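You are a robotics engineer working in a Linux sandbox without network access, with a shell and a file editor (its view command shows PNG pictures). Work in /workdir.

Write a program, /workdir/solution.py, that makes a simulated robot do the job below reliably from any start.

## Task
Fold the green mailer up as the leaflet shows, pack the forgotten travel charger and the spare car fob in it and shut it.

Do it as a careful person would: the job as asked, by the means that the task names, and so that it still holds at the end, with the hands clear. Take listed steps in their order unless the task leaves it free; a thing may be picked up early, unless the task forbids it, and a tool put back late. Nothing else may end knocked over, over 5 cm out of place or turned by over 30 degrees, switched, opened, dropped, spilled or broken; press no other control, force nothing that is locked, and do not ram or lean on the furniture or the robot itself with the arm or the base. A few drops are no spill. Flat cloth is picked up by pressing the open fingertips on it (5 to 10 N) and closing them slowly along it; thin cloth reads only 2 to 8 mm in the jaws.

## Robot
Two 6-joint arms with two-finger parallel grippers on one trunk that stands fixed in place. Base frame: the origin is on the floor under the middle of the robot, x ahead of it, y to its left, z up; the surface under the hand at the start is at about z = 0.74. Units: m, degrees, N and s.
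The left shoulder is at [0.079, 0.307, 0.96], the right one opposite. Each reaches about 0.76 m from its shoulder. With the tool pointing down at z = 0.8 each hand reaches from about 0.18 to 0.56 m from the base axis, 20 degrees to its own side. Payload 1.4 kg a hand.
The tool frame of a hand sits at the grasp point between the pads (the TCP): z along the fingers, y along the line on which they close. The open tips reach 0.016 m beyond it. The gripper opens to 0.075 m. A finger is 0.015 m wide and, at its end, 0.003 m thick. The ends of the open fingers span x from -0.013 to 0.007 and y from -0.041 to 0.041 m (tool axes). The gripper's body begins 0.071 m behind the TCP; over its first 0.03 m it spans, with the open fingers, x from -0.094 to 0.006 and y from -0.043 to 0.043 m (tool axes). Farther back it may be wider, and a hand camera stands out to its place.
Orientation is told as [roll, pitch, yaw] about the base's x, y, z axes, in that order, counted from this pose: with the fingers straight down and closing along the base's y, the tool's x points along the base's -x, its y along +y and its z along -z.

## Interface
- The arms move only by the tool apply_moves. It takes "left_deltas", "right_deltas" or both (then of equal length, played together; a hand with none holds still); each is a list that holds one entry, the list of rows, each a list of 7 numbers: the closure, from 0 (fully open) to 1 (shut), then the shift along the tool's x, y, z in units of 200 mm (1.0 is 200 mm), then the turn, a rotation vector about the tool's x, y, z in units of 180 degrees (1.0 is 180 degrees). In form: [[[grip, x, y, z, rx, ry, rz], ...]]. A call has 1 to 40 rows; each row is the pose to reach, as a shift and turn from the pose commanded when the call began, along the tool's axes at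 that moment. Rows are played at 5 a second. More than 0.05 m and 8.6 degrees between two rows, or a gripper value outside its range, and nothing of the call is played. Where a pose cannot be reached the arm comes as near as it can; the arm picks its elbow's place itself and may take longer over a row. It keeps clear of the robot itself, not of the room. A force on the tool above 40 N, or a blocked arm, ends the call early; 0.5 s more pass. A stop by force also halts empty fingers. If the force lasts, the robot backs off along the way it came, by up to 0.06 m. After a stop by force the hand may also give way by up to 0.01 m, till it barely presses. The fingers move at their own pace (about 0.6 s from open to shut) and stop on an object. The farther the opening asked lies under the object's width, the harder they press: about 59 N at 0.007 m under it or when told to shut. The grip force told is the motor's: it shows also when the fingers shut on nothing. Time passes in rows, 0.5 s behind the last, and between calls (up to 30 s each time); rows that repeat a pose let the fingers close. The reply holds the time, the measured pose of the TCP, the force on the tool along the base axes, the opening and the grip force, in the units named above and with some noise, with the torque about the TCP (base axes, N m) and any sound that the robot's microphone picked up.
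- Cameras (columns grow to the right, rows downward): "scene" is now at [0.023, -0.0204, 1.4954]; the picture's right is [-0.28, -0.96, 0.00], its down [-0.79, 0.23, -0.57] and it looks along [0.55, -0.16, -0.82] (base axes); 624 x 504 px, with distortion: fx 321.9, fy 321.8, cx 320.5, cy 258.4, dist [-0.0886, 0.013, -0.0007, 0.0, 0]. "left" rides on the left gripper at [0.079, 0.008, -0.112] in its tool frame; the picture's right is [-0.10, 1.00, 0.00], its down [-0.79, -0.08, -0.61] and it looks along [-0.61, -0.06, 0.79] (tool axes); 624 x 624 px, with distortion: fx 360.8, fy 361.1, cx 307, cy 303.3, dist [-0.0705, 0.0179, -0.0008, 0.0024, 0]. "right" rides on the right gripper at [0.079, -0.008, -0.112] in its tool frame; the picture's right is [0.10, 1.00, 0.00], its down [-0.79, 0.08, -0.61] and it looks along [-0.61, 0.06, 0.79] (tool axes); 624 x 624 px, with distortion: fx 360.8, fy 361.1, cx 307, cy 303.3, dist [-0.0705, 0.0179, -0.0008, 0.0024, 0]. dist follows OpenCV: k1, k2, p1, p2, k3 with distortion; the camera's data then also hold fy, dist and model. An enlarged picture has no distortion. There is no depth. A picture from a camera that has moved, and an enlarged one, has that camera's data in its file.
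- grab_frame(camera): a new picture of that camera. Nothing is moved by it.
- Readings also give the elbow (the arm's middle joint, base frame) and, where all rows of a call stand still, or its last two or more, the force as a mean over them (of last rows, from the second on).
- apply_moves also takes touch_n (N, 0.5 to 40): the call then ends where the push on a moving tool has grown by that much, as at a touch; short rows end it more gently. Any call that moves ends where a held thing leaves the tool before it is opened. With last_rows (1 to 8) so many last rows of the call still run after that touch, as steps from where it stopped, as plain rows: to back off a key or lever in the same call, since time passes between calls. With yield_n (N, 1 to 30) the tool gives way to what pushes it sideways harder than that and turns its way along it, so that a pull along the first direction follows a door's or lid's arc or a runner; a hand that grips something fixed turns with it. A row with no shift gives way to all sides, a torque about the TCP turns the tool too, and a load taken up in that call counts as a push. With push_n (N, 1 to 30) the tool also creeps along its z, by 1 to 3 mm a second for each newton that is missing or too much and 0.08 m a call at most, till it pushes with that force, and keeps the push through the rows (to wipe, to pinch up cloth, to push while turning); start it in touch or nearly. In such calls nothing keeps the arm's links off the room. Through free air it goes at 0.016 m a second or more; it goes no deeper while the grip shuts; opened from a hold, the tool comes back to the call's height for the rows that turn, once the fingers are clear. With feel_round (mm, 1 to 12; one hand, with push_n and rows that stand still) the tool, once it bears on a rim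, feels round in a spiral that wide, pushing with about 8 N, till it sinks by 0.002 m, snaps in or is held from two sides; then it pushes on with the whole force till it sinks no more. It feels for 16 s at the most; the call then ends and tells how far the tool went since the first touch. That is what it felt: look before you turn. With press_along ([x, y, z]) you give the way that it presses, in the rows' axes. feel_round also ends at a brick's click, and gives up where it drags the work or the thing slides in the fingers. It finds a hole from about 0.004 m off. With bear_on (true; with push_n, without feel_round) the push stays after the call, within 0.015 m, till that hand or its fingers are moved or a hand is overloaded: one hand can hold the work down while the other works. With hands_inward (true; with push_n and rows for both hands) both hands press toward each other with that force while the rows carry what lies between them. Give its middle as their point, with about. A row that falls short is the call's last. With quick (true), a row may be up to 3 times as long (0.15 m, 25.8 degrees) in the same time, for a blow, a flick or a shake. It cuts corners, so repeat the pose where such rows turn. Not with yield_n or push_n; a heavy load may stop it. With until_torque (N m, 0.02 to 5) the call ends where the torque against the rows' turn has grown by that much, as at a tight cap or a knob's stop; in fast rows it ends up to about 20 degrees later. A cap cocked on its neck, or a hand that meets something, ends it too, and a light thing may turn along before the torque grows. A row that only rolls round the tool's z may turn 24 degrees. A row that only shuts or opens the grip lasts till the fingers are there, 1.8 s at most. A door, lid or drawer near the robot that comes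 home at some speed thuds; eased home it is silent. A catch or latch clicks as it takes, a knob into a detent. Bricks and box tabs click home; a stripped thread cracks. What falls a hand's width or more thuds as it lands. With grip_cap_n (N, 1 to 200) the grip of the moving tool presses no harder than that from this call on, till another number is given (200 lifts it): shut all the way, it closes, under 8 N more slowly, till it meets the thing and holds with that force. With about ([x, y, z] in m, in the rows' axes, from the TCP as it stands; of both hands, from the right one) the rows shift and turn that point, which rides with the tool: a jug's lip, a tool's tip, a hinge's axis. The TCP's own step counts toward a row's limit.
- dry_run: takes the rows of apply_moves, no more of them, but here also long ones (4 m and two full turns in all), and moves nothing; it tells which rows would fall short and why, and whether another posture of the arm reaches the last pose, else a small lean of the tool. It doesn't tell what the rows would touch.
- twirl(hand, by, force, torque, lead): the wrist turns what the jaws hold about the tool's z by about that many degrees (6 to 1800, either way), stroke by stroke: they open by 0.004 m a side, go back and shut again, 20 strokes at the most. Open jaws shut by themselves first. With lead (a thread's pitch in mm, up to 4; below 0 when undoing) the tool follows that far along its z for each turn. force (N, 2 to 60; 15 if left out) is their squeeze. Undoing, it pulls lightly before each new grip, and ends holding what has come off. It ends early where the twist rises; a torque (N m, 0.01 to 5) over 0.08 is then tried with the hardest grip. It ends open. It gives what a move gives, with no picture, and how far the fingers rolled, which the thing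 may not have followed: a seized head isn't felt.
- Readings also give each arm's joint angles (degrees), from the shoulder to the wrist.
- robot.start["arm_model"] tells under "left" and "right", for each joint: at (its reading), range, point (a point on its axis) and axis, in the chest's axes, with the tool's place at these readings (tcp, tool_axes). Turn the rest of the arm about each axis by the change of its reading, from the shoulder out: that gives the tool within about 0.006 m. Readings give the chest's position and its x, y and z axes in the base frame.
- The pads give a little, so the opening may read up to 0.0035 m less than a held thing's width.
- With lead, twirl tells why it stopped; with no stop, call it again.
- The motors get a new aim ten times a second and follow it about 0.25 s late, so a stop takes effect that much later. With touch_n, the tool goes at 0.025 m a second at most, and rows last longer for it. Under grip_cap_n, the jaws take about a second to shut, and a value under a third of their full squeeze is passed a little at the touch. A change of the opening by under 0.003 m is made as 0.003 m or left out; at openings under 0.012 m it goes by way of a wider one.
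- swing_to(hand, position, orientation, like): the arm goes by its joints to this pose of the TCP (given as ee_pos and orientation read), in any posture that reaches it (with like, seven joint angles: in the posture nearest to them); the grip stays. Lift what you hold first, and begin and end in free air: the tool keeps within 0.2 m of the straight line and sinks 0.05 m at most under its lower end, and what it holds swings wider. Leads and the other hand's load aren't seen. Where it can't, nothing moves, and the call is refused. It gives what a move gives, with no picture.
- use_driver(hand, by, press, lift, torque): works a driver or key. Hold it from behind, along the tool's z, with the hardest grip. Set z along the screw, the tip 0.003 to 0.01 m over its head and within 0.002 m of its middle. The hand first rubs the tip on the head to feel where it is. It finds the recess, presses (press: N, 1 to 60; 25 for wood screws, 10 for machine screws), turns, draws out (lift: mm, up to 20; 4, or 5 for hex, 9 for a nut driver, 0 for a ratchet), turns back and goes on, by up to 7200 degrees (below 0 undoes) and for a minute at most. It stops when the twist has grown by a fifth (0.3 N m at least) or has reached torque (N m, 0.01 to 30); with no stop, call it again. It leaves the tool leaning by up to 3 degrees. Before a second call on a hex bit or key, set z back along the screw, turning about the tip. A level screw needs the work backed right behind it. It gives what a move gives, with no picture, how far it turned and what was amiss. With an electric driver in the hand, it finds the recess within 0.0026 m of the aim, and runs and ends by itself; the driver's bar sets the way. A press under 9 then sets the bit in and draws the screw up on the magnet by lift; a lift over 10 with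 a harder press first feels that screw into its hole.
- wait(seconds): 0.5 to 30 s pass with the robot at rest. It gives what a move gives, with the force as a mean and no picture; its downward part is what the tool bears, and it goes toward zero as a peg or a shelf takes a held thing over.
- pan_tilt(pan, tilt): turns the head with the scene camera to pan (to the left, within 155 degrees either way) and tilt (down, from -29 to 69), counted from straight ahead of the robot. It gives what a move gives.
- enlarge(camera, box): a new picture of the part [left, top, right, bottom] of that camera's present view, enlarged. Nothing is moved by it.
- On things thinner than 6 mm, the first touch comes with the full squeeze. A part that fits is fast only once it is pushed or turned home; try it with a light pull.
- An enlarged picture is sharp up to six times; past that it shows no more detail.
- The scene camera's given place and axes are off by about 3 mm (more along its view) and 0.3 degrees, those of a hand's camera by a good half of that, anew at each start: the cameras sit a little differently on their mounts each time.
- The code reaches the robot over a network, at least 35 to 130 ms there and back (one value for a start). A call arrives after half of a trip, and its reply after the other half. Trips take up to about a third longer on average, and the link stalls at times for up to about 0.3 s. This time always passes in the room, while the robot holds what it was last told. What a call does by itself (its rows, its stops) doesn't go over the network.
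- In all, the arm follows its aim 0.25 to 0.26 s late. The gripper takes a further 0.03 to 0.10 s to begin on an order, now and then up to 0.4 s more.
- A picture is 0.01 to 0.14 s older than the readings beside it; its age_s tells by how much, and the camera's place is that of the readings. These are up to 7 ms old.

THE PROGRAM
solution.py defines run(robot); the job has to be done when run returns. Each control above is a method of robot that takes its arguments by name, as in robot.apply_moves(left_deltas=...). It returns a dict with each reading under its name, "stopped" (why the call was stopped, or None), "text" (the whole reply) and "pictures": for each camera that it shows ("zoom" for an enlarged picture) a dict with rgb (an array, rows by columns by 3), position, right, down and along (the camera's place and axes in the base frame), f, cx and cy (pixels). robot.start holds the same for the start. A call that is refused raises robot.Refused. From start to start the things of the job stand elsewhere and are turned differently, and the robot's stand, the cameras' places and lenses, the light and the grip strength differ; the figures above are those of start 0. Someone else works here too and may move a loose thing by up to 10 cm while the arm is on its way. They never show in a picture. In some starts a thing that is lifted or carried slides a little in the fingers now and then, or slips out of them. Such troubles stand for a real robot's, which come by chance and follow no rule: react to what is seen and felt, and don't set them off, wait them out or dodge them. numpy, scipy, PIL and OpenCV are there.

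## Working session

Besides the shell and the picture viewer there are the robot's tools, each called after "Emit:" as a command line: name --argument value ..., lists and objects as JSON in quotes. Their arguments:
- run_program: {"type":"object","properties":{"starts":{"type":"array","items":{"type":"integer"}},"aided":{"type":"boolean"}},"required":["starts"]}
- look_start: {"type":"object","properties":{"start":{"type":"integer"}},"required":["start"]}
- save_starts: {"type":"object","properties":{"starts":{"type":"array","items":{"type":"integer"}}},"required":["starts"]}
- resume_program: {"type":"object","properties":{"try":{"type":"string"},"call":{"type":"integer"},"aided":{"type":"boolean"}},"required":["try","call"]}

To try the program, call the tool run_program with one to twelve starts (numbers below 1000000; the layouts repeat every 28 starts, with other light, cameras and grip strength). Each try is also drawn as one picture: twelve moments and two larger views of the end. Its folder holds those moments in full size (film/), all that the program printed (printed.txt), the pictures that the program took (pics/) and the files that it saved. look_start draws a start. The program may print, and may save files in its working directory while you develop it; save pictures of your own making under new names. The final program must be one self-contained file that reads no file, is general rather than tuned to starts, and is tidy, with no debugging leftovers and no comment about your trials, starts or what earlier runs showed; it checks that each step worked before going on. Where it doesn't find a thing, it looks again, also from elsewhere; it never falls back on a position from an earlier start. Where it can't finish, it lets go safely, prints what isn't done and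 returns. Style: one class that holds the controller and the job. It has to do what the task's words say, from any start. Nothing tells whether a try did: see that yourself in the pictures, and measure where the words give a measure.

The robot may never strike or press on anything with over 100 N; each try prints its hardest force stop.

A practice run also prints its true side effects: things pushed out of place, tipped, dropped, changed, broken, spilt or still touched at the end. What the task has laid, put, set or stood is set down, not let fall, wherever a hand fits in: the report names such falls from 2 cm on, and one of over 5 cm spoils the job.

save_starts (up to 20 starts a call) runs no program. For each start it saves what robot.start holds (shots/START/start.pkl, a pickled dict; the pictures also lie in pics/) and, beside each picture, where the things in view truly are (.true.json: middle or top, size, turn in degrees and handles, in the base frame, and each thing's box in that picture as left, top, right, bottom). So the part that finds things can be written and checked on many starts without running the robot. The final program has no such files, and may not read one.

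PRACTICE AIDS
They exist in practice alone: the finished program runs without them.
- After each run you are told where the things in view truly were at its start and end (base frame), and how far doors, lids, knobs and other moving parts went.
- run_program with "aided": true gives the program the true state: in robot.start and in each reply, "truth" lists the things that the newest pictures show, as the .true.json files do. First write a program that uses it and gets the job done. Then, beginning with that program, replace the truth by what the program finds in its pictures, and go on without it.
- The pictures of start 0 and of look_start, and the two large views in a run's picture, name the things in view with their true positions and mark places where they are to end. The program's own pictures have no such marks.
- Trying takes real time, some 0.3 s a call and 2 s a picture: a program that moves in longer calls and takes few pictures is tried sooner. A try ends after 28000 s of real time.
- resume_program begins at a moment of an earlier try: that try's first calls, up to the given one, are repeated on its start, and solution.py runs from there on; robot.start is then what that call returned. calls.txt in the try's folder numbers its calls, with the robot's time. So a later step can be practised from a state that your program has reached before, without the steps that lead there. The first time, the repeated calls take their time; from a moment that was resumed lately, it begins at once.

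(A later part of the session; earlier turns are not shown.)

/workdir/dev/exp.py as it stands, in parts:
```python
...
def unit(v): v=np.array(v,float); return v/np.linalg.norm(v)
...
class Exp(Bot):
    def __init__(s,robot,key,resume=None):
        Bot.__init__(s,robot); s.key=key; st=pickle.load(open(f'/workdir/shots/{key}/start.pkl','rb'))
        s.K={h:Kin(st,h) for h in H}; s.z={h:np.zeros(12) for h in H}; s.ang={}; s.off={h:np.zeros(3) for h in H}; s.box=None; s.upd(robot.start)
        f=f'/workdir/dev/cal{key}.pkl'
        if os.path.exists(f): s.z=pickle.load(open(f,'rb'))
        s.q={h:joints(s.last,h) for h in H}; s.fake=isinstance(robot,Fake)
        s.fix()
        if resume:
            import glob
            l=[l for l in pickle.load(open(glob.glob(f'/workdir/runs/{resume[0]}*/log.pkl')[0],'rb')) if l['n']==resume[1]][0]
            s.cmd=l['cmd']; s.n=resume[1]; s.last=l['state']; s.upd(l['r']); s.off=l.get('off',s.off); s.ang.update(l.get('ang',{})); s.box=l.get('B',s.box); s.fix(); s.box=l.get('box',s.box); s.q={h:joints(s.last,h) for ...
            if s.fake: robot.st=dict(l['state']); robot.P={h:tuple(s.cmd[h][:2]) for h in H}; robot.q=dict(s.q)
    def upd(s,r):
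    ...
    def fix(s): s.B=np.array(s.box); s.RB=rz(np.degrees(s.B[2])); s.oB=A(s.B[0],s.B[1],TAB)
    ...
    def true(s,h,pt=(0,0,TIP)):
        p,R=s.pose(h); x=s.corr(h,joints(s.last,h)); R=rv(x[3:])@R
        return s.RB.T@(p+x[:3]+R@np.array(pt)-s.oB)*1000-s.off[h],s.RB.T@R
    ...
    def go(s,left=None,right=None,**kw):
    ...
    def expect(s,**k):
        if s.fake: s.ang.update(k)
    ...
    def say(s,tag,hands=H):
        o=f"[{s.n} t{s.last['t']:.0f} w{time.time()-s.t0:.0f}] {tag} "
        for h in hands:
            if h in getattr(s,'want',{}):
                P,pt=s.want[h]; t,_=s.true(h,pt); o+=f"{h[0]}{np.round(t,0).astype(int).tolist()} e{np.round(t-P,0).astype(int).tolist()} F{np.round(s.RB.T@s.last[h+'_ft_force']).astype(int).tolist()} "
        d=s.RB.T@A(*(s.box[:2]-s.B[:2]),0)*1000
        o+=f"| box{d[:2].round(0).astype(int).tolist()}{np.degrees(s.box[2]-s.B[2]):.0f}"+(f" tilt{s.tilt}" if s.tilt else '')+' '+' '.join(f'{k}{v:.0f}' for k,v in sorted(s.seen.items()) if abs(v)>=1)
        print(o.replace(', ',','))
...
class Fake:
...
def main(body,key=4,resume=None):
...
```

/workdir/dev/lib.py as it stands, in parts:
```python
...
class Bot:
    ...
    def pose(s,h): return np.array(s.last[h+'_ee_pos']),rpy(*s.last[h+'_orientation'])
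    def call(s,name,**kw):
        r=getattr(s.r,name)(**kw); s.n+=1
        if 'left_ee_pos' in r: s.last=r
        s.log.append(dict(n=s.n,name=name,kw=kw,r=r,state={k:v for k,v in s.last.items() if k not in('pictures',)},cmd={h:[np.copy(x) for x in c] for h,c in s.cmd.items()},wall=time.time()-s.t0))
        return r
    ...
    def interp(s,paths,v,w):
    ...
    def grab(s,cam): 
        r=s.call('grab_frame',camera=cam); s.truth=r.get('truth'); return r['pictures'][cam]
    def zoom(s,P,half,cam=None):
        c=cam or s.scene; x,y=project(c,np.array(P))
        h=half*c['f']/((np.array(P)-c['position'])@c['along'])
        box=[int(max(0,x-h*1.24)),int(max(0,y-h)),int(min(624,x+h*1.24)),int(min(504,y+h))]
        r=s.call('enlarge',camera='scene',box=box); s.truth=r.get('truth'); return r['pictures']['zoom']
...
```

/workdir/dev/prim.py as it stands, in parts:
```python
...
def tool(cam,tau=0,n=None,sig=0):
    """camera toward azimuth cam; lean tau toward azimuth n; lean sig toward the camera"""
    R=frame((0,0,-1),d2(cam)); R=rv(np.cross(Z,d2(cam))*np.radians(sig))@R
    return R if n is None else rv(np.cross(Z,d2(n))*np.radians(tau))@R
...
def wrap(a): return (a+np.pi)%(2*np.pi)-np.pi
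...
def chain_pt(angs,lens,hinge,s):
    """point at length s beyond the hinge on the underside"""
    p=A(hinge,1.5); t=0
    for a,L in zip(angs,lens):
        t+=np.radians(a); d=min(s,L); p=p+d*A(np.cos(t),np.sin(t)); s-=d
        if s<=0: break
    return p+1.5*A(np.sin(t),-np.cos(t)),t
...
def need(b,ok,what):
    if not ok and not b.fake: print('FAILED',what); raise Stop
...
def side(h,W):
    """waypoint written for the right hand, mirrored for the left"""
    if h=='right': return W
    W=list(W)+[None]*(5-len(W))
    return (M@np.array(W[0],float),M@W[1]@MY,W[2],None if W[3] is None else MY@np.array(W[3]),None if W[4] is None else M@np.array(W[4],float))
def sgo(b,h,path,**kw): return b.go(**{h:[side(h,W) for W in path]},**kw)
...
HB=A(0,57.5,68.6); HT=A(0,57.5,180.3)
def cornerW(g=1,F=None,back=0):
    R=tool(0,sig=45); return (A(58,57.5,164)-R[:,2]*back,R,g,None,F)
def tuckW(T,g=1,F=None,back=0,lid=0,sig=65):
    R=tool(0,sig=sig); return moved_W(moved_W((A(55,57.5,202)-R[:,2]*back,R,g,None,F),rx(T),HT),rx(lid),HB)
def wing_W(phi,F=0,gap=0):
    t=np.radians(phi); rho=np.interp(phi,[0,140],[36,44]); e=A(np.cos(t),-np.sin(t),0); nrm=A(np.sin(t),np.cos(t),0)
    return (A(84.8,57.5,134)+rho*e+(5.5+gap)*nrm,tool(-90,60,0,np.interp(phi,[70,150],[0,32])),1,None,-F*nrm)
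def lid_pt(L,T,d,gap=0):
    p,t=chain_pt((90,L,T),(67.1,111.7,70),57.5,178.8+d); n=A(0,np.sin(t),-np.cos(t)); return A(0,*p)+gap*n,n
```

```bash
cd /workdir; cat >> dev/prim.py <<'EOF'
def item(b,name):
    for t in b.truth or b.r.start['truth']:
        if name in t['name']: return b.RB.T@(A(*t['centre'])-b.oB)*1000*A(1,1,0),t['yaw']-np.degrees(b.B[2])
def pack(b,h,P,yaw,width):
    az=min((yaw,yaw+180),key=lambda a:abs(wrap(np.radians(a+90)))); R=tool(az,sig=30); R2=tool(-90,sig=30); Q=A(SG[h]*-36*-1,4,0); G=lambda p,**k:b.go(**{h:p},**k)
    G([(P+130*Z,R,0),(P+40*Z,R,0)],v=.22); G([(P+7*Z,R,0)],v=.08); G([(P+7*Z,R,1)],grip_cap_n=25); b.say('grip',[h]); print(b.last[h+'_grip_width'])
    G([(P+130*Z,R,1),(Q+A(0,-10,130),R2,1),(Q+40*Z,R2,1)],v=.18); G([(Q+10*Z,R2,1,None,(0,0,-2))],v=.06); b.say('down',[h]); g=1-(width+14)/75
    G([(Q+10*Z,R2,g)]*2+[(Q+A(0,-5,110),R2,g),(A(SG[h]*230,-10,170),tool(90-SG[h]*90,sig=30),g)],v=.15); b.say('packed',[h])
def corner(b,h):
    sgo(b,h,[((190,40,230),tool(0,sig=45),.1),cornerW(.1,back=85),cornerW(.1)],v=.2); sgo(b,h,[cornerW(),cornerW(F=(0,0,-5))],grip_cap_n=200); b.say('corner',[h]); print(b.last[h+'_grip_width'])
def wing(b,h,top=153):
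    up=lambda W,d:(W[0]+d,*W[1:3]); W=wing_W(0,gap=14)
    sgo(b,h,[((220,60,170),W[1],1),up(W,A(45,4,10)),W],v=.2); b.say('at',[h])
    sgo(b,h,[wing_W(a,1+a/55) for a in (0,30,60,90,120,top)],v=.1); b.say('bent'); b.call('wait',seconds=5)
    sgo(b,h,[wing_W(a) for a in (120,90,70)]+[up(wing_W(70),A(70,0,30))],v=.15); b.say('back'); b.expect(**{h[0].upper()+'W':90})
def tuck(b,h):
    sgo(b,h,[cornerW(.6),cornerW(.6),tuckW(3,.6),tuckW(3,1),tuckW(3,F=(0,0,-5))],v=.1); b.say('tuck',[h])
    sgo(b,h,[tuckW(T,lid=-T/8,F=(0,1,-6)) for T in (20,40,60,84)],v=.1); b.say('rolled',[h]); b.call('wait',seconds=5)
    sgo(b,h,[tuckW(62,lid=-5),tuckW(45),tuckW(45,.6),tuckW(45,.6),tuckW(45,.6,back=70)],v=.12); b.say('let go',[h]); b.expect(T=45)
def pushW(L,T,N=0,gap=0,d=34,u=0):
    p,n=lid_pt(L,T,d,4.5+gap); return (p+A(u,0,0),tool(0,np.interp(L+T,[70,160],[0,30]),-90,40),1,None,-N*n)
def stopW(gap=0,F=0,up=0): return ((-15,59+5.5+gap,48+up),tool(0,12,90,45),1,None,(0,-F,0))
def shut(b,h):
    o=OTHER[h]; S=lambda p,q,**k:b.go(**{h:[side(h,W) for W in p],o:[side(o,W) for W in q]},**k)
    W=pushW(0,45,gap=15); sgo(b,h,[(W[0]+A(110,0,40),*W[1:3]),(W[0]+A(0,0,25),*W[1:3]),W],v=.2); b.say('over',[h])
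    sgo(b,h,[pushW(0,45),pushW(14,47,.6),pushW(28,50,.8)],v=.06); b.say('L28',[h]); b.expect(L=52,T=62)
    sgo(b,h,[pushW(42,54,1),pushW(52,62,1.4)],v=.06); b.say('L52',[h])
    sgo(b,o,[((190,110,120),stopW()[1],1),stopW(30,up=20),stopW(10),stopW()],v=.2); b.say('stop',[o])
    S([pushW(53,80,3),pushW(53,97,4),pushW(53,115,4.8)],[stopW(F=1),stopW(F=2.5),stopW(F=3.5)],v=.06); b.say('T115')
    S([pushW(60,115,4.8),pushW(67,112,4.5)],[stopW(F=3.5)],v=.05); b.say('in'); b.expect(L=67,T=104)
    S([pushW(67,100,1),pushW(67,100,0,gap=15)],[stopW(F=0)],v=.08); b.say('off')
    def P(L,gap=0,N=0): p,t=chain_pt((90,L),(67.1,111.7),57.5,67.1+85); n=A(0,np.sin(t),-np.cos(t)); return (A(0,*p)+(4.5+gap)*n,tool(0,sig=35),1,None,-N*n)
    W=pushW(67,100,0,gap=15); sgo(b,h,[(W[0]+A(0,0,60),*W[1:3]),P(66,25)],v=.15); b.say('top',[h])
    sgo(b,h,[P(66),P(78,0,3),P(90,0,5),P(91,0,8)],v=.06); b.say('shut',[h]); b.expect(L=90,T=90); b.call('wait',seconds=6)
    S([P(90),P(90,60),((200,0,170),tool(0,sig=20),1)],[stopW(20),stopW(30,up=60),((200,60,170),tool(0,sig=20),1)],v=.15); b.say('done')
EOF
cat > solution.py <<'EOF'
import sys; sys.path.insert(0,'/workdir/dev')
from prim import *
def body(b):
    b.fix(); zoom=lambda: b.zoom(b.oB+A(0,0,.08),.16)
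    T={h:b.true(h) for h in H}
    if b.fake: T={h:side(h,((93,8,22),tool(-90,sig=35),1))[:2] for h in H}
    b.go(**{h:[(*T[h],1)] for h in H},grip_cap_n=200)
    b.go(**{h:[(*T[h],.55)]*2+[(T[h][0]+75*Z,T[h][1],.55),((SG[h]*230,-20,170),T[h][1],.55)] for h in H}); b.say('off'); b.grab('scene'); b.fix()
    c=A(.384,.519,0),A(.504,-.335,0)
    for h,p,yaw,w in(('left',c[0],21,42),('right',c[1],76,36)): pack(b,h,b.RB.T@(p-b.oB)*A(1000,1000,0),yaw-np.degrees(b.B[2]),w)
    zoom(); b.fix()
    corner(b,'right'); b.fix(); wing(b,'left'); corner(b,'left')
    sgo(b,'right',[cornerW(.3)]*2+[cornerW(.3,back=90)]); b.fix(); wing(b,'right'); zoom()
    tuck(b,'left'); zoom()
run=main(body,26,('041',128))
if __name__=='__main__':
    os.chdir('/tmp'); run(Fake(26))
EOF
AUDIT=1 python3 solution.py | grep -E "IK|reach|Error|File|near" | cut -c1-260
```

```text
  near[130/9] l:0/tip:6@0 l:LFE/tip:-0@3 l:LFE/fin:-1@5 l:LBE/tip:-1@6 l:LBE/fin:-1@1 l:LO/tip:-1@7 l:LO/fin:-0@0 l:LT/fin:-1@7 l:LI/tip:-1@5 l:LI/fin:-1@2 r:F/body:0@0 r:F/fin:-1@2 r:RFE/body:5@0 r:RFE/fin:-1@3 r:RO/body:2@0 r:RO/fin:-1@3 r:RT/body:3@0 r:RT/f
  near[137/3] l:0/tip:4@2
  near[138/29] l:0/tip:4@0 l:LFE/fin:5@0 l:LO/fin:7@0 l:LT/fin:1@0 l:LI/fin:1@0
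  near[142/47] r:RW/fin:5@27 r:RW/tip:7@27
  near[143/3] r:0/tip:4@2
  near[144/29] r:0/tip:4@0 r:RFE/fin:8@0 r:RT/fin:3@0 r:RI/fin:3@0
  near[147/2] r:L/tip:0@0 r:L/fin:-1@0 r:T/tip:1@0 r:T/fin:-1@0 r:RW/fin:6@0
  near[148/29] l:LW/tip:7@28 l:LW/fin:7@28
  near[149/14] l:LW/tip:-1@2 l:LW/fin:-1@1
  near[151/15] l:LW/fin:-1@7
  near[153/2] l:L/tip:0@0 l:L/fin:-1@0 l:T/tip:1@0 l:T/fin:-1@0 l:LW/fin:6@0
  near[155/29] r:RW/tip:6@28 r:RW/fin:6@28
  near[156/14] r:RW/tip:-1@2 r:RW/fin:-1@2
  near[158/15] r:RW/fin:-1@7
  near[160/9] l:L/tip:7@3 l:L/fin:7@3 l:T/tip:1@7 l:T/fin:-1@7
  near[161/16] l:T/tip:-1@15 l:T/fin:-1@0 l:L/tip:1@15 l:L/fin:6@15
  near[163/15] l:L/tip:3@0 l:T/tip:1@0 l:T/fin:4@7
```

```bash
cd /workdir; python3 - <<'EOF'
s=open('dev/prim.py').read()
s=s.replace("Q=A(SG[h]*-36*-1,4,0)","Q=A(SG[h]*31,4,0)").replace("G([(P+130*Z,R,1),(Q+A(0,-10,130),R2,1)","G([(P+110*Z,R,1),((SG[h]*200,-15,120),R2,1),(Q+A(0,-10,110),R2,1)").replace("g=1-(width+14)/75","g=1-(width+10)/75")
open('dev/prim.py','w').write(s)
EOF
AUDIT=1 python3 solution.py | grep -E "IK|reach|Error|File|near\[1[34]" | cut -c1-160
```

```text
  near[130/9] l:0/tip:6@0 l:LFE/fin:-1@5 l:LFE/tip:-0@3 l:LBE/fin:-1@1 l:LBE/tip:-1@6 l:LO/fin:-0@0 l:LO/tip:-1@7 l:LT/fin:-1@7 l:LI/fin:-1@2 l:LI/tip:-1@5 r:F/
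  near[137/3] l:0/tip:4@2
  near[138/29] l:0/tip:4@0 l:LT/fin:8@0 l:LI/fin:8@0
  near[143/3] r:0/tip:4@2
  near[144/29] r:0/tip:4@0
  near[147/2] r:L/fin:-1@0 r:L/tip:0@0 r:T/fin:-1@0 r:T/tip:1@0 r:RW/fin:6@0
  near[148/29] l:LW/fin:7@28 l:LW/tip:7@28
  near[149/14] l:LW/fin:-1@1 l:LW/tip:-1@2
```

Emit:
resume_program --try "041_start26" --call 128 --aided true

```text
start 26: the program ran to its end; ended at 260 s after 14 calls; force stops 0; side effects: none; picture: runs/042_start26/film.png
truly, at the start (base frame, m): green mailer middle [0.391, 0.058, 0.741], turned -167.0 degrees; forgotten travel charger middle [0.384, 0.519, 0.75], turned 21.0 degrees; green mailer inside top [0.392, 0.054, 0.743], turned -167.0 degrees; spare car fob middle [0.504, -0.335, 0.748], turned 76.0 degrees; green mailer tuck flap middle [0.449, -0.202, 0.741], turned to -0.0 degrees (shut 90.0, open 0.0); green mailer right lid wing middle [0.323, -0.143, 0.741], turned to 0.0 degrees (shut 90.0, open 0.0); green mailer lid middle [0.43, -0.119, 0.741], turned to -0.0 degrees (shut 90.0, open 0.0)
truly, at the end (base frame, m): green mailer middle [0.381, -0.011, 0.741], turned -91.0 degrees; forgotten travel charger middle [0.377, 0.02, 0.753], turned -2.0 degrees; green mailer inside top [0.385, -0.011, 0.743], turned -91.0 degrees; spare car fob middle [0.408, -0.256, 0.748], turned 27.0 degrees; green mailer right lid wing middle [0.438, -0.122, 0.865], turned to -1.2 degrees (shut 90.0, open 0.0); green mailer right wall top middle [0.379, -0.104, 0.809], turned to 81.1 degrees (shut 90.0, open 0.0); green mailer right outer wall middle [0.379, -0.107, 0.775], turned to 89.6 degrees (shut 90.0, open 0.0); green mailer left lid wing middle [0.441, 0.098,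 0.865], turned to 0.2 degrees (shut 90.0, open 0.0); green mailer right inner wall middle [0.379, -0.1, 0.777], turned to 98.2 degrees (shut 90.0, open 0.0); green mailer right back ear middle [0.411, -0.105, 0.774], turned to 89.5 degrees (shut 90.0, open 0.0); green mailer right front ear middle [0.346, -0.103, 0.774], turned to 89.5 degrees (shut 90.0, open 0.0); green mailer left wall top middle [0.383, 0.082, 0.809], turned to 80.8 degrees (shut 90.0, open 0.0); green mailer left outer wall middle [0.383, 0.086, 0.775], turned to 89.6 degrees (shut 90.0, open 0.0); green mailer left inner wall middle [0.382, 0.079, 0.777], turned to 98.5 degrees (shut 90.0, open 0.0); green mailer left front ear middle [0.35, 0.083, 0.774], turned to 89.5 degrees (shut 90.0, open 0.0); green mailer left back ear middle [0.415, 0.082, 0.774], turned to 89.5 degrees (shut 90.0, open 0.0)
truly, parts that move: green mailer tuck flap turns from 90 (shut) to 0 (open) degrees: -0 at the start, -0 to 9.5 on the way, 9.5 at the end; green mailer right lid wing turns from 90 (shut) to 0 (open) degrees: 0 at the start, -1.3 to 0 on the way, -1.2 at the end; green mailer lid turns from 90 (shut) to 0 (open) degrees: -0 at the start, -1.1 to 1.1 on the way, 1.1 at the end; green mailer left outer wall turns from 90 (shut) to 0 (open) degrees: 89.9 at the start, 89.6 to 90.3 on the way, 89.6 at the end; green mailer left inner wall turns from 90 (shut) to 0 (open) degrees: 99 at the start, 98.5 to 99.1 on the way, 98.5 at the end; green mailer left wall top turns from 90 (shut) to 0 (open) degrees: 81.4 at the start, 80.8 to 81.5 on the way, 80.8 at the end; green mailer left front ear turns from 90 (shut) to 0 (open) degrees: 89.5 at the start, 89.5 to 89.8 on the way, 89.5 at the end; green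 mailer right back ear turns from 90 (shut) to 0 (open) degrees: -0.9 at the start, -0.9 to 147.4 on the way, 89.5 at the end
[131 t232 w14] off l[-229,-19,170] e[1,1,0] F[1,2,0] r[229,-19,172] e[-1,1,2] F[0,1,0] | box[0,0]0 F89 L1 LFE90 LI98 LO90 LT81 RBE90 RFE90 RI98 RO90 RW-1 T10
[135 t238 w25] grip l[-530,-6,8] e[0,0,1] F[-1,0,0] | box[0,0]0 B89 F89 L1 LFE90 LI98 LT81 RBE90 RFE90 RI98 RO90 RT81 RW-1 T10
0.0416
[137 t244 w37] down l[-32,2,11] e[-1,-2,1] F[0,-1,1] | box[0,0]0 B89 F89 L1 LFE90 LI98 LO90 LT81 RBE90 RFE90 RI98 RO90 RT81
[138 t248 w44] packed l[-229,-11,169] e[1,-1,-1] F[1,0,0] | box[0,0]0 L1 LFE90 LI98 LO90 LT81 RBE90 RFE90 RI98 RO90 RT81 RW-1 T10
[141 t256 w56] grip r[321,129,8] e[-1,1,1] F[-1,-1,1] | box[0,0]0 L1 LFE90 LI98 LO90 LT81 RBE90 RFE90 RI98 RO90 RT81 RW-1 T10
0.0355
  !! heard: thud
stopped in row 12 (right hand): the held thing left the tool; the commanded pose is now the measured one
[142 t260 w64] FAIL l[-230,-11,169] e[0,-1,-1] F[0,-1,0] r[222,14,117] e[191,10,77] F[0,1,0] | box[0,0]0 L1 LFE90 LI98 LO90 LT81 RBE90 RFE90 RI98 RO90 RT81 RW-1 T10
```

```bash
cd /workdir
cat > solution.py <<'EOF'
import sys; sys.path.insert(0,'/workdir/dev')
from prim import *
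def body(b):
    b.fix(); zoom=lambda: b.zoom(b.oB+A(0,0,.08),.16)
    pack(b,'right',b.RB.T@(A(.408,-.256,0)-b.oB)*A(1000,1000,0),27-np.degrees(b.B[2]),36)
    zoom(); b.fix()
    corner(b,'right'); b.fix(); wing(b,'left'); corner(b,'left')
    sgo(b,'right',[cornerW(.3)]*2+[cornerW(.3,back=90)]); b.fix(); wing(b,'right'); zoom()
    tuck(b,'left'); zoom()
run=main(body,26,('042',142))
if __name__=='__main__':
    os.chdir('/tmp'); run(Fake(26))
EOF
AUDIT=1 python3 solution.py | grep -E "IK|reach|Error|File|near\[14" | cut -c1-160
```

```text
  near[144/29] r:RO/fin:-1@2 r:RT/fin:-1@1 r:RI/fin:-1@1 r:RFE/tip:3@1 r:RFE/fin:1@1 r:RBE/tip:0@2 r:RBE/fin:4@1 r:RO/tip:-1@2 r:RI/tip:-1@1 r:RT/tip:4@2
  near[148/3] r:0/tip:4@2
  near[149/29] r:0/tip:4@0 r:T/body:8@12
```

```bash
cd /workdir; python3 - <<'EOF'
s=open('dev/exp.py').read()
s=s.replace("            if s.fake: robot.st=dict(l['state'])","            if l['r'].get('stopped'): s.cmd.update({h:[*s.pose(h),s.cmd[h][2]] for h in H if h+'_deltas' in l['kw']})\n            if s.fake: robot.st=dict(l['state'])")
open('dev/exp.py','w').write(s)
EOF
AUDIT=1 python3 solution.py | grep -E "IK|reach|Error|File|near\[14" | cut -c1-160
```

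```text
  near[148/3] r:0/tip:4@2
  near[149/29] r:0/tip:4@0 r:T/body:8@12
```

Emit:
resume_program --try "042_start26" --call 142 --aided true

```text
start 26: the program ran to its end; ended at 262 s after 2 calls; force stops 1, the hardest at 40 N; side effects: lp box is still touched; picture: runs/043_start26/film.png
truly, at the start (base frame, m): green mailer middle [0.391, 0.058, 0.741], turned -167.0 degrees; forgotten travel charger middle [0.384, 0.519, 0.75], turned 21.0 degrees; green mailer inside top [0.392, 0.054, 0.743], turned -167.0 degrees; spare car fob middle [0.504, -0.335, 0.748], turned 76.0 degrees; green mailer tuck flap middle [0.449, -0.202, 0.741], turned to -0.0 degrees (shut 90.0, open 0.0); green mailer right lid wing middle [0.323, -0.143, 0.741], turned to 0.0 degrees (shut 90.0, open 0.0); green mailer lid middle [0.43, -0.119, 0.741], turned to -0.0 degrees (shut 90.0, open 0.0)
truly, at the end (base frame, m): green mailer middle [0.389, -0.039, 0.741], turned -80.0 degrees; forgotten travel charger middle [0.38, 0.003, 0.753], turned 10.0 degrees; green mailer inside top [0.393, -0.038, 0.743], turned -80.0 degrees; spare car fob middle [0.388, -0.073, 0.751], turned 12.0 degrees; green mailer back wall middle [0.446, -0.029, 0.775], turned to 89.1 degrees (shut 90.0, open 0.0); green mailer front wall middle [0.332, -0.049, 0.775], turned to 89.1 degrees (shut 90.0, open 0.0); green mailer right inner wall middle [0.404, -0.127, 0.776], turned to 96.9 degrees (shut 90.0, open 0.0); green mailer right outer wall middle [0.405, -0.134, 0.775], turned to 89.6 degrees (shut 90.0, open 0.0); green mailer right back ear middle [0.436, -0.125, 0.774], turned to 89.5 degrees (shut 90.0, open 0.0); green mailer right front ear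 middle [0.373, -0.136, 0.774], turned to 89.5 degrees (shut 90.0, open 0.0); green mailer right wall top middle [0.405, -0.131, 0.809], turned to 82.4 degrees (shut 90.0, open 0.0); green mailer left inner wall middle [0.374, 0.049, 0.777], turned to 98.6 degrees (shut 90.0, open 0.0); green mailer lid middle [0.447, -0.029, 0.864], turned to 0.5 degrees (shut 90.0, open 0.0); green mailer left outer wall middle [0.372, 0.056, 0.775], turned to 89.6 degrees (shut 90.0, open 0.0); green mailer left front ear middle [0.341, 0.047, 0.774], turned to 89.5 degrees (shut 90.0, open 0.0); green mailer left wall top middle [0.373, 0.053, 0.809], turned to 80.7 degrees (shut 90.0, open 0.0)
truly, parts that move: green mailer tuck flap turns from 90 (shut) to 0 (open) degrees: -0 at the start, -0 to 9.5 on the way, 9.5 at the end; green mailer right lid wing turns from 90 (shut) to 0 (open) degrees: 0 at the start, -1.2 to 0 on the way, -1.2 at the end; green mailer lid turns from 90 (shut) to 0 (open) degrees: -0 at the start, -0 to 1.1 on the way, 0.5 at the end; green mailer right inner wall turns from 90 (shut) to 0 (open) degrees: 99.2 at the start, 96.9 to 99.2 on the way, 96.9 at the end; green mailer right outer wall turns from 90 (shut) to 0 (open) degrees: 89.7 at the start, 89.6 to 89.7 on the way, 89.6 at the end; green mailer left outer wall turns from 90 (shut) to 0 (open) degrees: 89.9 at the start, 89.6 to 90 on the way, 89.6 at the end; green mailer left inner wall turns from 90 (shut) to 0 (open) degrees: 99 at the start, 98.5 to 99 on the way, 98.6 at the end; green mailer left back ear turns from 90 (shut) to 0 (open) degrees: 89.6 at the start, 89.5 to 89.6 on the way, 89.5 at the end
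stopped in row 4 (right hand): the force on the tool passed its limit at 40 N (the readings are from after the stop); the commanded pose is now the measured one
[144 t262 w7] FAIL r[44,26,12] e[-201,-5,-28] F[-1,0,-1] | box[28,8]11 B89 F89 LBE90 LFE90 LI99 LO90 LT81 RBE90 RFE90 RI97 RO90 RT82
```

```bash
cd /workdir; tail -4 runs/043_start26/calls.txt; python3 - <<'EOF'
import pickle
L=pickle.load(open('runs/043_start26/log.pkl','rb'))
for l in L:
    r=l['r']; print(l['n'],l['name'],r.get('t'),r.get('right_ee_pos'),r.get('right_grip_width'),[(t['name'],t['centre']) for t in r.get('truth',[]) if 'fob' in t['name']])
EOF
grep -n "stopped" dev/exp.py | cut -c1-140
```

```text
141 255.7 s apply_moves
142 260.3 s apply_moves
143 260.4 s grab_frame
144 261.9 s apply_moves
143 grab_frame None None None [('spare car fob', [0.375, -0.044, 0.777])]
144 apply_moves 261.9 [0.3947, -0.0542, 0.7657] 0.0749 [('spare car fob', [0.388, -0.073, 0.751])]
22:            if l['r'].get('stopped'): s.cmd.update({h:[*s.pose(h),s.cmd[h][2]] for h in H if h+'_deltas' in l['kw']})
36:        if name=='apply_moves' and not getattr(s,'fake',0) and ('out of reach' in r['text'] or (r['stopped'] and not kw.get('touch_n'))):
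```

```bash
cd /workdir
python3 - <<'EOF'
s=open('dev/exp.py').read()
s=s.replace("            if l['r'].get('stopped'): s.cmd.update({h:[*s.pose(h),s.cmd[h][2]] for h in H if h+'_deltas' in l['kw']})\n","            if not s.fake and 'left_ee_pos' in robot.start: s.last=robot.start\n            if not s.fake and robot.start.get('stopped'): s.cmd.update({h:[*s.pose(h),s.cmd[h][2]] for h in H if h+'_deltas' in l['kw']})\n")
open('dev/exp.py','w').write(s)
EOF
cat > solution.py <<'EOF'
import sys; sys.path.insert(0,'/workdir/dev')
from prim import *
def body(b):
    zoom=lambda: b.zoom(b.oB+A(0,0,.08),.16); h='right'; G=lambda p,**k:b.go(**{h:p},**k); Q=A(31,4,0); R2=tool(-90,sig=30); g=1-46/75
    print(b.true(h)[0]); need(b,np.linalg.norm(b.true(h)[0]-Q-40*Z)<10,'state')
    G([(Q+10*Z,R2,1,None,(0,0,-2))],v=.06); b.say('down',[h])
    G([(Q+10*Z,R2,g)]*2+[(Q+A(0,-5,110),R2,g),(A(SG[h]*230,-10,170),tool(90-SG[h]*90,sig=30),g)],v=.15); b.say('packed',[h])
    zoom(); b.fix()
    corner(b,'right'); b.fix(); wing(b,'left'); corner(b,'left')
    sgo(b,'right',[cornerW(.3)]*2+[cornerW(.3,back=90)]); b.fix(); wing(b,'right'); zoom()
    tuck(b,'left'); zoom()
run=main(body,26,('042',142))
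if __name__=='__main__':
    os.chdir('/tmp'); run(Fake(26))
EOF
AUDIT=1 python3 solution.py | grep -E "IK|reach|Error|File|near\[14" | cut -c1-160
```

```text
  near[144/3] r:0/tip:4@2
  near[145/29] r:0/tip:4@0 r:T/body:8@12
  near[148/2] r:L/fin:-0@0 r:L/tip:-0@0 r:T/fin:-1@0 r:T/tip:0@0 r:RW/fin:6@0
```

Emit:
resume_program --try "042_start26" --call 142 --aided true

```text
start 26: the program ran to its end; ended at 319 s after 23 calls; force stops 0; side effects: none; picture: runs/044_start26/film.png
truly, at the start (base frame, m): green mailer middle [0.391, 0.058, 0.741], turned -167.0 degrees; forgotten travel charger middle [0.384, 0.519, 0.75], turned 21.0 degrees; green mailer inside top [0.392, 0.054, 0.743], turned -167.0 degrees; spare car fob middle [0.504, -0.335, 0.748], turned 76.0 degrees; green mailer tuck flap middle [0.449, -0.202, 0.741], turned to -0.0 degrees (shut 90.0, open 0.0); green mailer right lid wing middle [0.323, -0.143, 0.741], turned to 0.0 degrees (shut 90.0, open 0.0); green mailer lid middle [0.43, -0.119, 0.741], turned to -0.0 degrees (shut 90.0, open 0.0)
truly, at the end (base frame, m): green mailer middle [0.377, -0.011, 0.741], turned -92.0 degrees; forgotten travel charger middle [0.374, 0.02, 0.753], turned -3.0 degrees; green mailer inside top [0.38, -0.011, 0.743], turned -92.0 degrees; spare car fob middle [0.371, -0.046, 0.751], turned -2.0 degrees; green mailer left lid wing middle [0.411, 0.071, 0.864], turned to 95.0 degrees (shut 90.0, open 0.0); green mailer right lid wing middle [0.404, -0.095, 0.864], turned to 93.9 degrees (shut 90.0, open 0.0); green mailer tuck flap middle [0.409, -0.012, 0.941], turned to 44.0 degrees (shut 90.0, open 0.0); green mailer right wall top middle [0.372, -0.104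, 0.809], turned to 81.1 degrees (shut 90.0, open 0.0); green mailer left wall top middle [0.381, 0.082, 0.809], turned to 80.7 degrees (shut 90.0, open 0.0); green mailer right outer wall middle [0.372, -0.107, 0.775], turned to 89.6 degrees (shut 90.0, open 0.0); green mailer right inner wall middle [0.373, -0.1, 0.777], turned to 98.2 degrees (shut 90.0, open 0.0); green mailer lid middle [0.432, -0.013, 0.864], turned to 2.3 degrees (shut 90.0, open 0.0); green mailer right front ear middle [0.34, -0.102, 0.774], turned to 89.5 degrees (shut 90.0, open 0.0); green mailer left outer wall middle [0.381, 0.086, 0.775], turned to 89.7 degrees (shut 90.0, open 0.0); green mailer left inner wall middle [0.38, 0.079, 0.777], turned to 98.6 degrees (shut 90.0, open 0.0); green mailer left front ear middle [0.348, 0.084, 0.774], turned to 89.5 degrees (shut 90.0, open 0.0)
truly, parts that move: green mailer tuck flap turns from 90 (shut) to 0 (open) degrees: -0 at the start, -0 to 77.8 on the way, 44 at the end; green mailer right lid wing turns from 90 (shut) to 0 (open) degrees: 0 at the start, -1.2 to 161.7 on the way, 93.9 at the end; green mailer lid turns from 90 (shut) to 0 (open) degrees: -0 at the start, -1.2 to 4.4 on the way, 2.3 at the end; green mailer right inner wall turns from 90 (shut) to 0 (open) degrees: 98.2 at the start, 98.2 to 98.2 on the way, 98.2 at the end; green mailer right wall top turns from 90 (shut) to 0 (open) degrees: 81.1 at the start, 81.1 to 81.1 on the way, 81.1 at the end; green mailer front wall turns from 90 (shut) to 0 (open) degrees: 89 at the start, 89 to 89.4 on the way, 89.4 at the end; green mailer right outer wall turns from 90 (shut) to 0 (open) degrees: 89.6 at the start, 89.6 to 89.6 on the way, 89.6 at the end; green mailer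 right front ear turns from 90 (shut) to 0 (open) degrees: 89.5 at the start, 89.5 to 89.5 on the way, 89.5 at the end
[29.9154  3.5669 41.3816]
[144 t262 w4] down r[32,4,14] e[1,0,4] F[1,-2,3] | box[0,0]0 B89 F89 L1 LI98 LO90 LT81 RFE90 RI98 RO90 RT81 T10
[145 t266 w9] packed r[229,-11,171] e[-1,-1,1] F[0,-2,-1] | box[0,0]0 B89 F89 L1 LI98 LO90 LT81 RFE90 RI98 RO90 RT81 T10
[148 t270 w14] corner r[58,59,166] e[0,1,2] F[0,-1,7] | box[0,-2]0 B89 F89 LO90 LT81 RFE90 RI98 RO90 RT81 RW-1 T3
0.0022
[149 t273 w25] at l[-122,76,131] e[-1,-1,-3] F[-1,3,0] | box[0,0]0 B89 LFE90 LI98 LO90 LT81 RI98 RO90 RT81 RW-1 T2
[150 t276 w35] bent l[-48,42,140] e[0,9,6] F[-1,-1,1] r[58,60,166] e[0,3,2] F[0,1,6] | box[0,-1]0 B90 LFE90 LI98 LO90 LT81 LW164 RI98 RO90 RT81 RW-1 T2
[152 t284 w59] back l[-173,21,164] e[0,-1,0] F[1,-4,-1] r[58,60,166] e[0,3,2] F[1,-1,7] | box[0,0]0 B90 LI98 LO90 LT81 LW95 RFE90 RI98 RO90 RT81 RW-1 T2
[154 t290 w72] corner l[-59,59,162] e[-1,2,-2] F[0,0,6] | box[0,-1]0 B90 LI99 LO90 LT81 LW95 RFE90 RI98 RO90 RT81 RW-1 T2
0.0022
[156 t295 w90] at r[122,78,131] e[1,1,-3] F[1,1,0] | box[0,0]0 B90 LI99 LO90 LT81 LW95 RFE90 RI98 RO90 RT81 RW-1 T2
[157 t298 w101] bent l[-59,58,162] e[-1,1,-2] F[0,1,6] r[48,42,141] e[0,10,7] F[0,1,-1] | box[-1,-2]-1 B90 F89 LI99 LT81 LW95 RFE90 RI98 RO90 RT81 RW162 T2
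[159 t306 w123] back l[-59,59,162] e[-1,1,-2] F[0,1,6] r[174,22,165] e[1,0,1] F[-1,-3,0] | box[-1,-2]0 B90 LFE90 LI99 LO90 LT81 LW95 RI98 RO90 RT81 RW94 T2
[161 t309 w129] tuck l[-55,59,198] e[0,2,-4] F[1,2,4] | box[-1,-3]0 B90 L-1 LI99 LO90 LT81 LW95 RFE90 RI98 RO90 RT81 RW94 T5
[162 t311 w136] rolled l[-55,56,184] e[0,-1,0] F[1,0,7] | box[-3,-5]-2 tilt9 L4 LFE90 LI99 LO90 LT81 LW95 RFE90 RI98 RO90 RT81 RW94 T78
[164 t319 w153] let go l[-118,22,216] e[0,1,0] F[1,1,0] | box[0,-1]-1 L2 LFE90 LI99 LO90 LT81 LW95 RFE90 RI98 RO90 RT81 RW94 T44
```

```bash
cd /workdir
cat > solution.py <<'EOF'
import sys; sys.path.insert(0,'/workdir/dev')
from prim import *
def body(b):
    b.fix(); zoom=lambda: b.zoom(b.oB+A(0,0,.05),.14)
    b.go(left=[((-190,30,230),tool(180,sig=40),1)],right=[((220,40,170),tool(0,sig=40),1)])
    shut(b,'left'); zoom(); b.call('wait',seconds=10); b.grab('scene'); b.say('end')
run=main(body,26,('044',165))
if __name__=='__main__':
    os.chdir('/tmp'); run(Fake(26))
EOF
AUDIT=1 python3 solution.py | grep -E "IK|reach|Error|File|near" | cut -c1-220
```

```text
  near[169/9] l:T/tip:-1@2 l:T/fin:-1@3
  near[170/7] l:T/tip:-0@6
  near[171/30] r:B/fin:1@29 r:B/tip:1@29 r:L/fin:1@29 r:L/tip:6@29
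  near[172/5] l:T/fin:-1@4 l:T/tip:-1@0 r:B/fin:1@0 r:B/tip:1@0 r:L/fin:1@0 r:L/tip:6@0
  near[173/4] l:T/fin:-1@0 r:B/fin:1@0 r:B/tip:1@0 r:L/fin:1@0 r:L/tip:6@0 l:F/tip:6@3
  near[174/3] l:F/tip:6@0 l:T/fin:7@0 l:T/tip:2@0 r:B/fin:1@0 r:B/tip:1@0 r:L/fin:1@0 r:L/tip:6@0
  near[176/8] arms body/body:28@3 l:L/tip:-1@3 l:L/fin:-1@6 l:T/fin:-0@7
  near[178/27] l:L/tip:-0@0
```

Emit:
resume_program --try "044_start26" --call 165 --aided true

```text
start 26: the program ran to its end; ended at 362 s after 16 calls; force stops 0; side effects: none; picture: runs/045_start26/film.png
truly, at the start (base frame, m): green mailer middle [0.391, 0.058, 0.741], turned -167.0 degrees; forgotten travel charger middle [0.384, 0.519, 0.75], turned 21.0 degrees; green mailer inside top [0.392, 0.054, 0.743], turned -167.0 degrees; spare car fob middle [0.504, -0.335, 0.748], turned 76.0 degrees; green mailer tuck flap middle [0.449, -0.202, 0.741], turned to -0.0 degrees (shut 90.0, open 0.0); green mailer right lid wing middle [0.323, -0.143, 0.741], turned to 0.0 degrees (shut 90.0, open 0.0); green mailer lid middle [0.43, -0.119, 0.741], turned to -0.0 degrees (shut 90.0, open 0.0)
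truly, at the end (base frame, m): green mailer middle [0.394, -0.013, 0.741], turned -92.0 degrees; green mailer right wall top middle [0.39, -0.106, 0.809], turned to 81.2 degrees (shut 90.0, open 0.0); green mailer left lid wing middle [0.393, 0.07, 0.82], turned to 94.9 degrees (shut 90.0, open 0.0); green mailer right lid wing middle [0.387, -0.096, 0.82], turned to 93.7 degrees (shut 90.0, open 0.0); green mailer left wall top middle [0.398, 0.081, 0.809], turned to 80.7 degrees (shut 90.0, open 0.0); green mailer right outer wall middle [0.39, -0.109, 0.775], turned to 89.7 degrees (shut 90.0, open 0.0); green mailer left outer wall middle [0.398, 0.084, 0.775], turned to 89.7 degrees (shut 90.0, open 0.0); green mailer right inner wall middle [0.39, -0.102, 0.777], turned to 98.1 degrees (shut 90.0, open 0.0); green mailer left front ear middle [0.366, 0.082, 0.774], turned to 89.5 degrees (shut 90.0, open 0.0); green mailer left inner wall middle [0.398, 0.077, 0.777], turned to 98.6 degrees (shut 90.0, open 0.0); green mailer right front ear middle [0.359, -0.104, 0.774], turned to 89.5 degrees (shut 90.0, open 0.0); green mailer tuck flap middle [0.329, -0.01, 0.872], turned to 35.3 degrees (shut 90.0, open 0.0); green mailer lid middle [0.404, -0.013, 0.84], turned to 54.0 degrees (shut 90.0, open 0.0); green mailer back wall middle [0.451, -0.015, 0.775], turned to 91.1 degrees (shut 90.0, open 0.0); green mailer front wall middle [0.337, -0.01, 0.775], turned to 90.2 degrees (shut 90.0, open 0.0); leaflet middle [0.787, -0.003, 0.873], turned -87.0 degrees
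truly, parts that move: green mailer tuck flap turns from 90 (shut) to 0 (open) degrees: -0 at the start, -0 to 77.8 on the way, 35.3 at the end; green mailer right lid wing turns from 90 (shut) to 0 (open) degrees: 0 at the start, -1.2 to 161.7 on the way, 93.7 at the end; green mailer lid turns from 90 (shut) to 0 (open) degrees: -0 at the start, -1.2 to 87 on the way, 54 at the end; green mailer right inner wall turns from 90 (shut) to 0 (open) degrees: 98.2 at the start, 98.1 to 98.2 on the way, 98.1 at the end; green mailer right wall top turns from 90 (shut) to 0 (open) degrees: 81.1 at the start, 81.1 to 81.2 on the way, 81.2 at the end; green mailer front wall turns from 90 (shut) to 0 (open) degrees: 89 at the start, 89 to 90.2 on the way, 90.2 at the end; green mailer right outer wall turns from 90 (shut) to 0 (open) degrees: 89.6 at the start, 89.6 to 89.7 on the way, 89.7 at the end; green mailer right front ear turns from 90 (shut) to 0 (open) degrees: 89.5 at the start, 89.5 to 89.5 on the way, 89.5 at the end
[168 t324 w8] over l[1,47,222] e[1,-1,2] F[-1,1,0] | box[0,0]0 B90 L2 LI99 LO90 LT81 LW95 RFE90 RI98 RO90 RT81 RW94 T44
[169 t327 w13] L28 l[3,-20,185] e[3,7,5] F[1,2,2] | box[0,-1]0 tilt1 B91 F90 L22 LFE90 LI99 LO90 LT81 LW95 RI98 RT81 RW94 T57
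[170 t329 w16] L52 l[2,-62,132] e[2,2,3] F[1,1,3] | box[0,-1]0 F90 L52 LFE90 LI99 LO90 LT81 LW95 RFE90 RI98 RT81 RW94 T59
[171 t332 w23] stop r[-15,65,46] e[0,1,-2] F[-1,2,0] | box[0,0]0 B91 F90 L52 LI99 LO90 LT81 LW95 RI98 RO90 RT81 RW94 T58
[172 t334 w28] T115 l[4,-47,109] e[4,-2,6] F[0,-6,3] r[-17,69,49] e[-2,4,1] F[1,1,0] | box[1,7]1 B91 F90 L66 LI99 LO90 LT81 LW95 RI98 RO90 RT81 RW94 T67
[173 t335 w31] in l[6,-51,85] e[6,1,7] F[0,-5,2] r[-17,70,50] e[-2,5,2] F[1,3,-1] | box[1,8]1 B91 F90 L81 LFE90 LI99 LO90 LT81 LW95 RI98 RT81 RW94 T54
[174 t336 w35] off l[4,-70,88] e[4,4,4] F[1,1,0] r[-16,72,50] e[-1,7,2] F[-1,2,-1] | box[1,7]1 B91 F90 L75 LFE90 LI99 LO90 LT81 LW95 RI98 RT81 RW94 T47
[175 t338 w42] top l[2,-31,134] e[2,-23,3] F[-1,-7,3] | box[1,10]0 B90 F90 L55 LI99 LO90 LT81 LW95 RI98 RO90 RT81 RW94 T56
[176 t341 w50] shut l[-2,-43,76] e[-2,-15,3] F[-1,-2,17] | box[0,11]-1 B91 F90 L87 LFE90 LI99 LO90 LT81 LW95 RI98 RT81 RW94 T32
[178 t351 w73] done l[-200,-1,168] e[0,-1,-2] F[0,2,0] r[198,60,171] e[-2,0,1] F[0,2,0] | box[1,17]0 L54 LFE90 LI99 LO90 LT81 LW95 RFE90 RI98 RO90 RT81 RW94 T35
[181 t362 w89] end l[-200,-2,168] e[0,-2,-2] F[1,1,0] r[198,60,171] e[-2,0,1] F[-1,1,0] | box[1,17]0 B91 F90 L54 LFE90 LI99 LO90 LT81 LW95 RFE90 RI98 RO90 RT81 RW94 T35
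```

```bash
cd /workdir
cat >> dev/prim.py <<'EOF'
def edgeW(L,T,sig,F=0,gap=0,c=16):
    """fin ridge on the tuck's free edge"""
    p,t=chain_pt((90,L,T),(67.1,111.7,70),57.5,178.8+59); P=A(0,*p); R=tool(-90,sig=sig); n=R@A(-1,0,1)/2**.5
    e=unit(P-HB); f=-F*e+(.1*(F>0)/np.linalg.norm(P-HB)*1000)*A(0,-e[2],e[1])
    return (P-gap*n,R,1,(-.005-c*.000707,0,TIP-c*.000707),f)
EOF
cat > solution.py <<'EOF'
import sys; sys.path.insert(0,'/workdir/dev')
from prim import *
def body(b):
    h,o='left','right'; zoom=lambda: b.zoom(b.oB+A(0,0,.05),.14); S=lambda p,q,**k:b.go(**{h:[side(h,W) for W in p],o:[side(o,W) for W in q]},**k)
    b.expect(L=30,T=47)
    W=pushW(28,47,gap=12); sgo(b,h,[pushW(40,50),W,(W[0]+A(0,-25,15),*W[1:3])],v=.12); b.say('released',[h])
    sgo(b,h,[edgeW(28,47,10,gap=35),edgeW(28,47,10,gap=10)],v=.15); b.say('at',[h])
    S([edgeW(32,50,10,.5),edgeW(38,65,14,1.8)],[stopW(F=1)],v=.06); b.say('T65'); b.expect(L=42,T=90)
    S([edgeW(42,90,22,2.5)],[stopW(F=2)],v=.06); b.say('T90'); b.expect(L=42,T=120)
    S([edgeW(42,120,32,3.2)],[stopW(F=2.8)],v=.06); b.say('T120'); zoom(); b.call('wait',seconds=4)
    S([edgeW(40,90,22,1),edgeW(34,66,14),edgeW(30,66,14,gap=15)],[stopW()],v=.08); b.say('off')
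run=main(body,26,('045',171))
if __name__=='__main__':
    os.chdir('/tmp'); run(Fake(26))
EOF
AUDIT=1 python3 solution.py | grep -E "IK|reach|Error|File|near" | cut -c1-220
```

```text
  near[173/11] l:T/fin:-1@2 l:T/tip:-1@3
  near[174/22] l:T/tip:6@21
  near[175/5] l:T/fin:-1@4 l:T/tip:1@0 r:B/fin:2@0 r:B/tip:2@0 r:L/body:2@0 r:L/fin:2@0 r:L/tip:6@0 arms motor/fore:25@1
  near[176/3] r:B/fin:3@0 r:B/tip:3@0 r:L/fin:3@0 r:L/tip:8@0 l:T/tip:-1@2 l:T/fin:1@2
  near[177/3] r:B/fin:3@0 r:B/tip:3@0 r:L/fin:3@0 r:L/tip:8@0 l:L/fin:3@2 l:T/fin:-1@2 l:T/tip:0@2
  near[180/9] r:B/fin:3@0 r:B/tip:3@0 r:L/fin:3@0 r:L/tip:8@0
```

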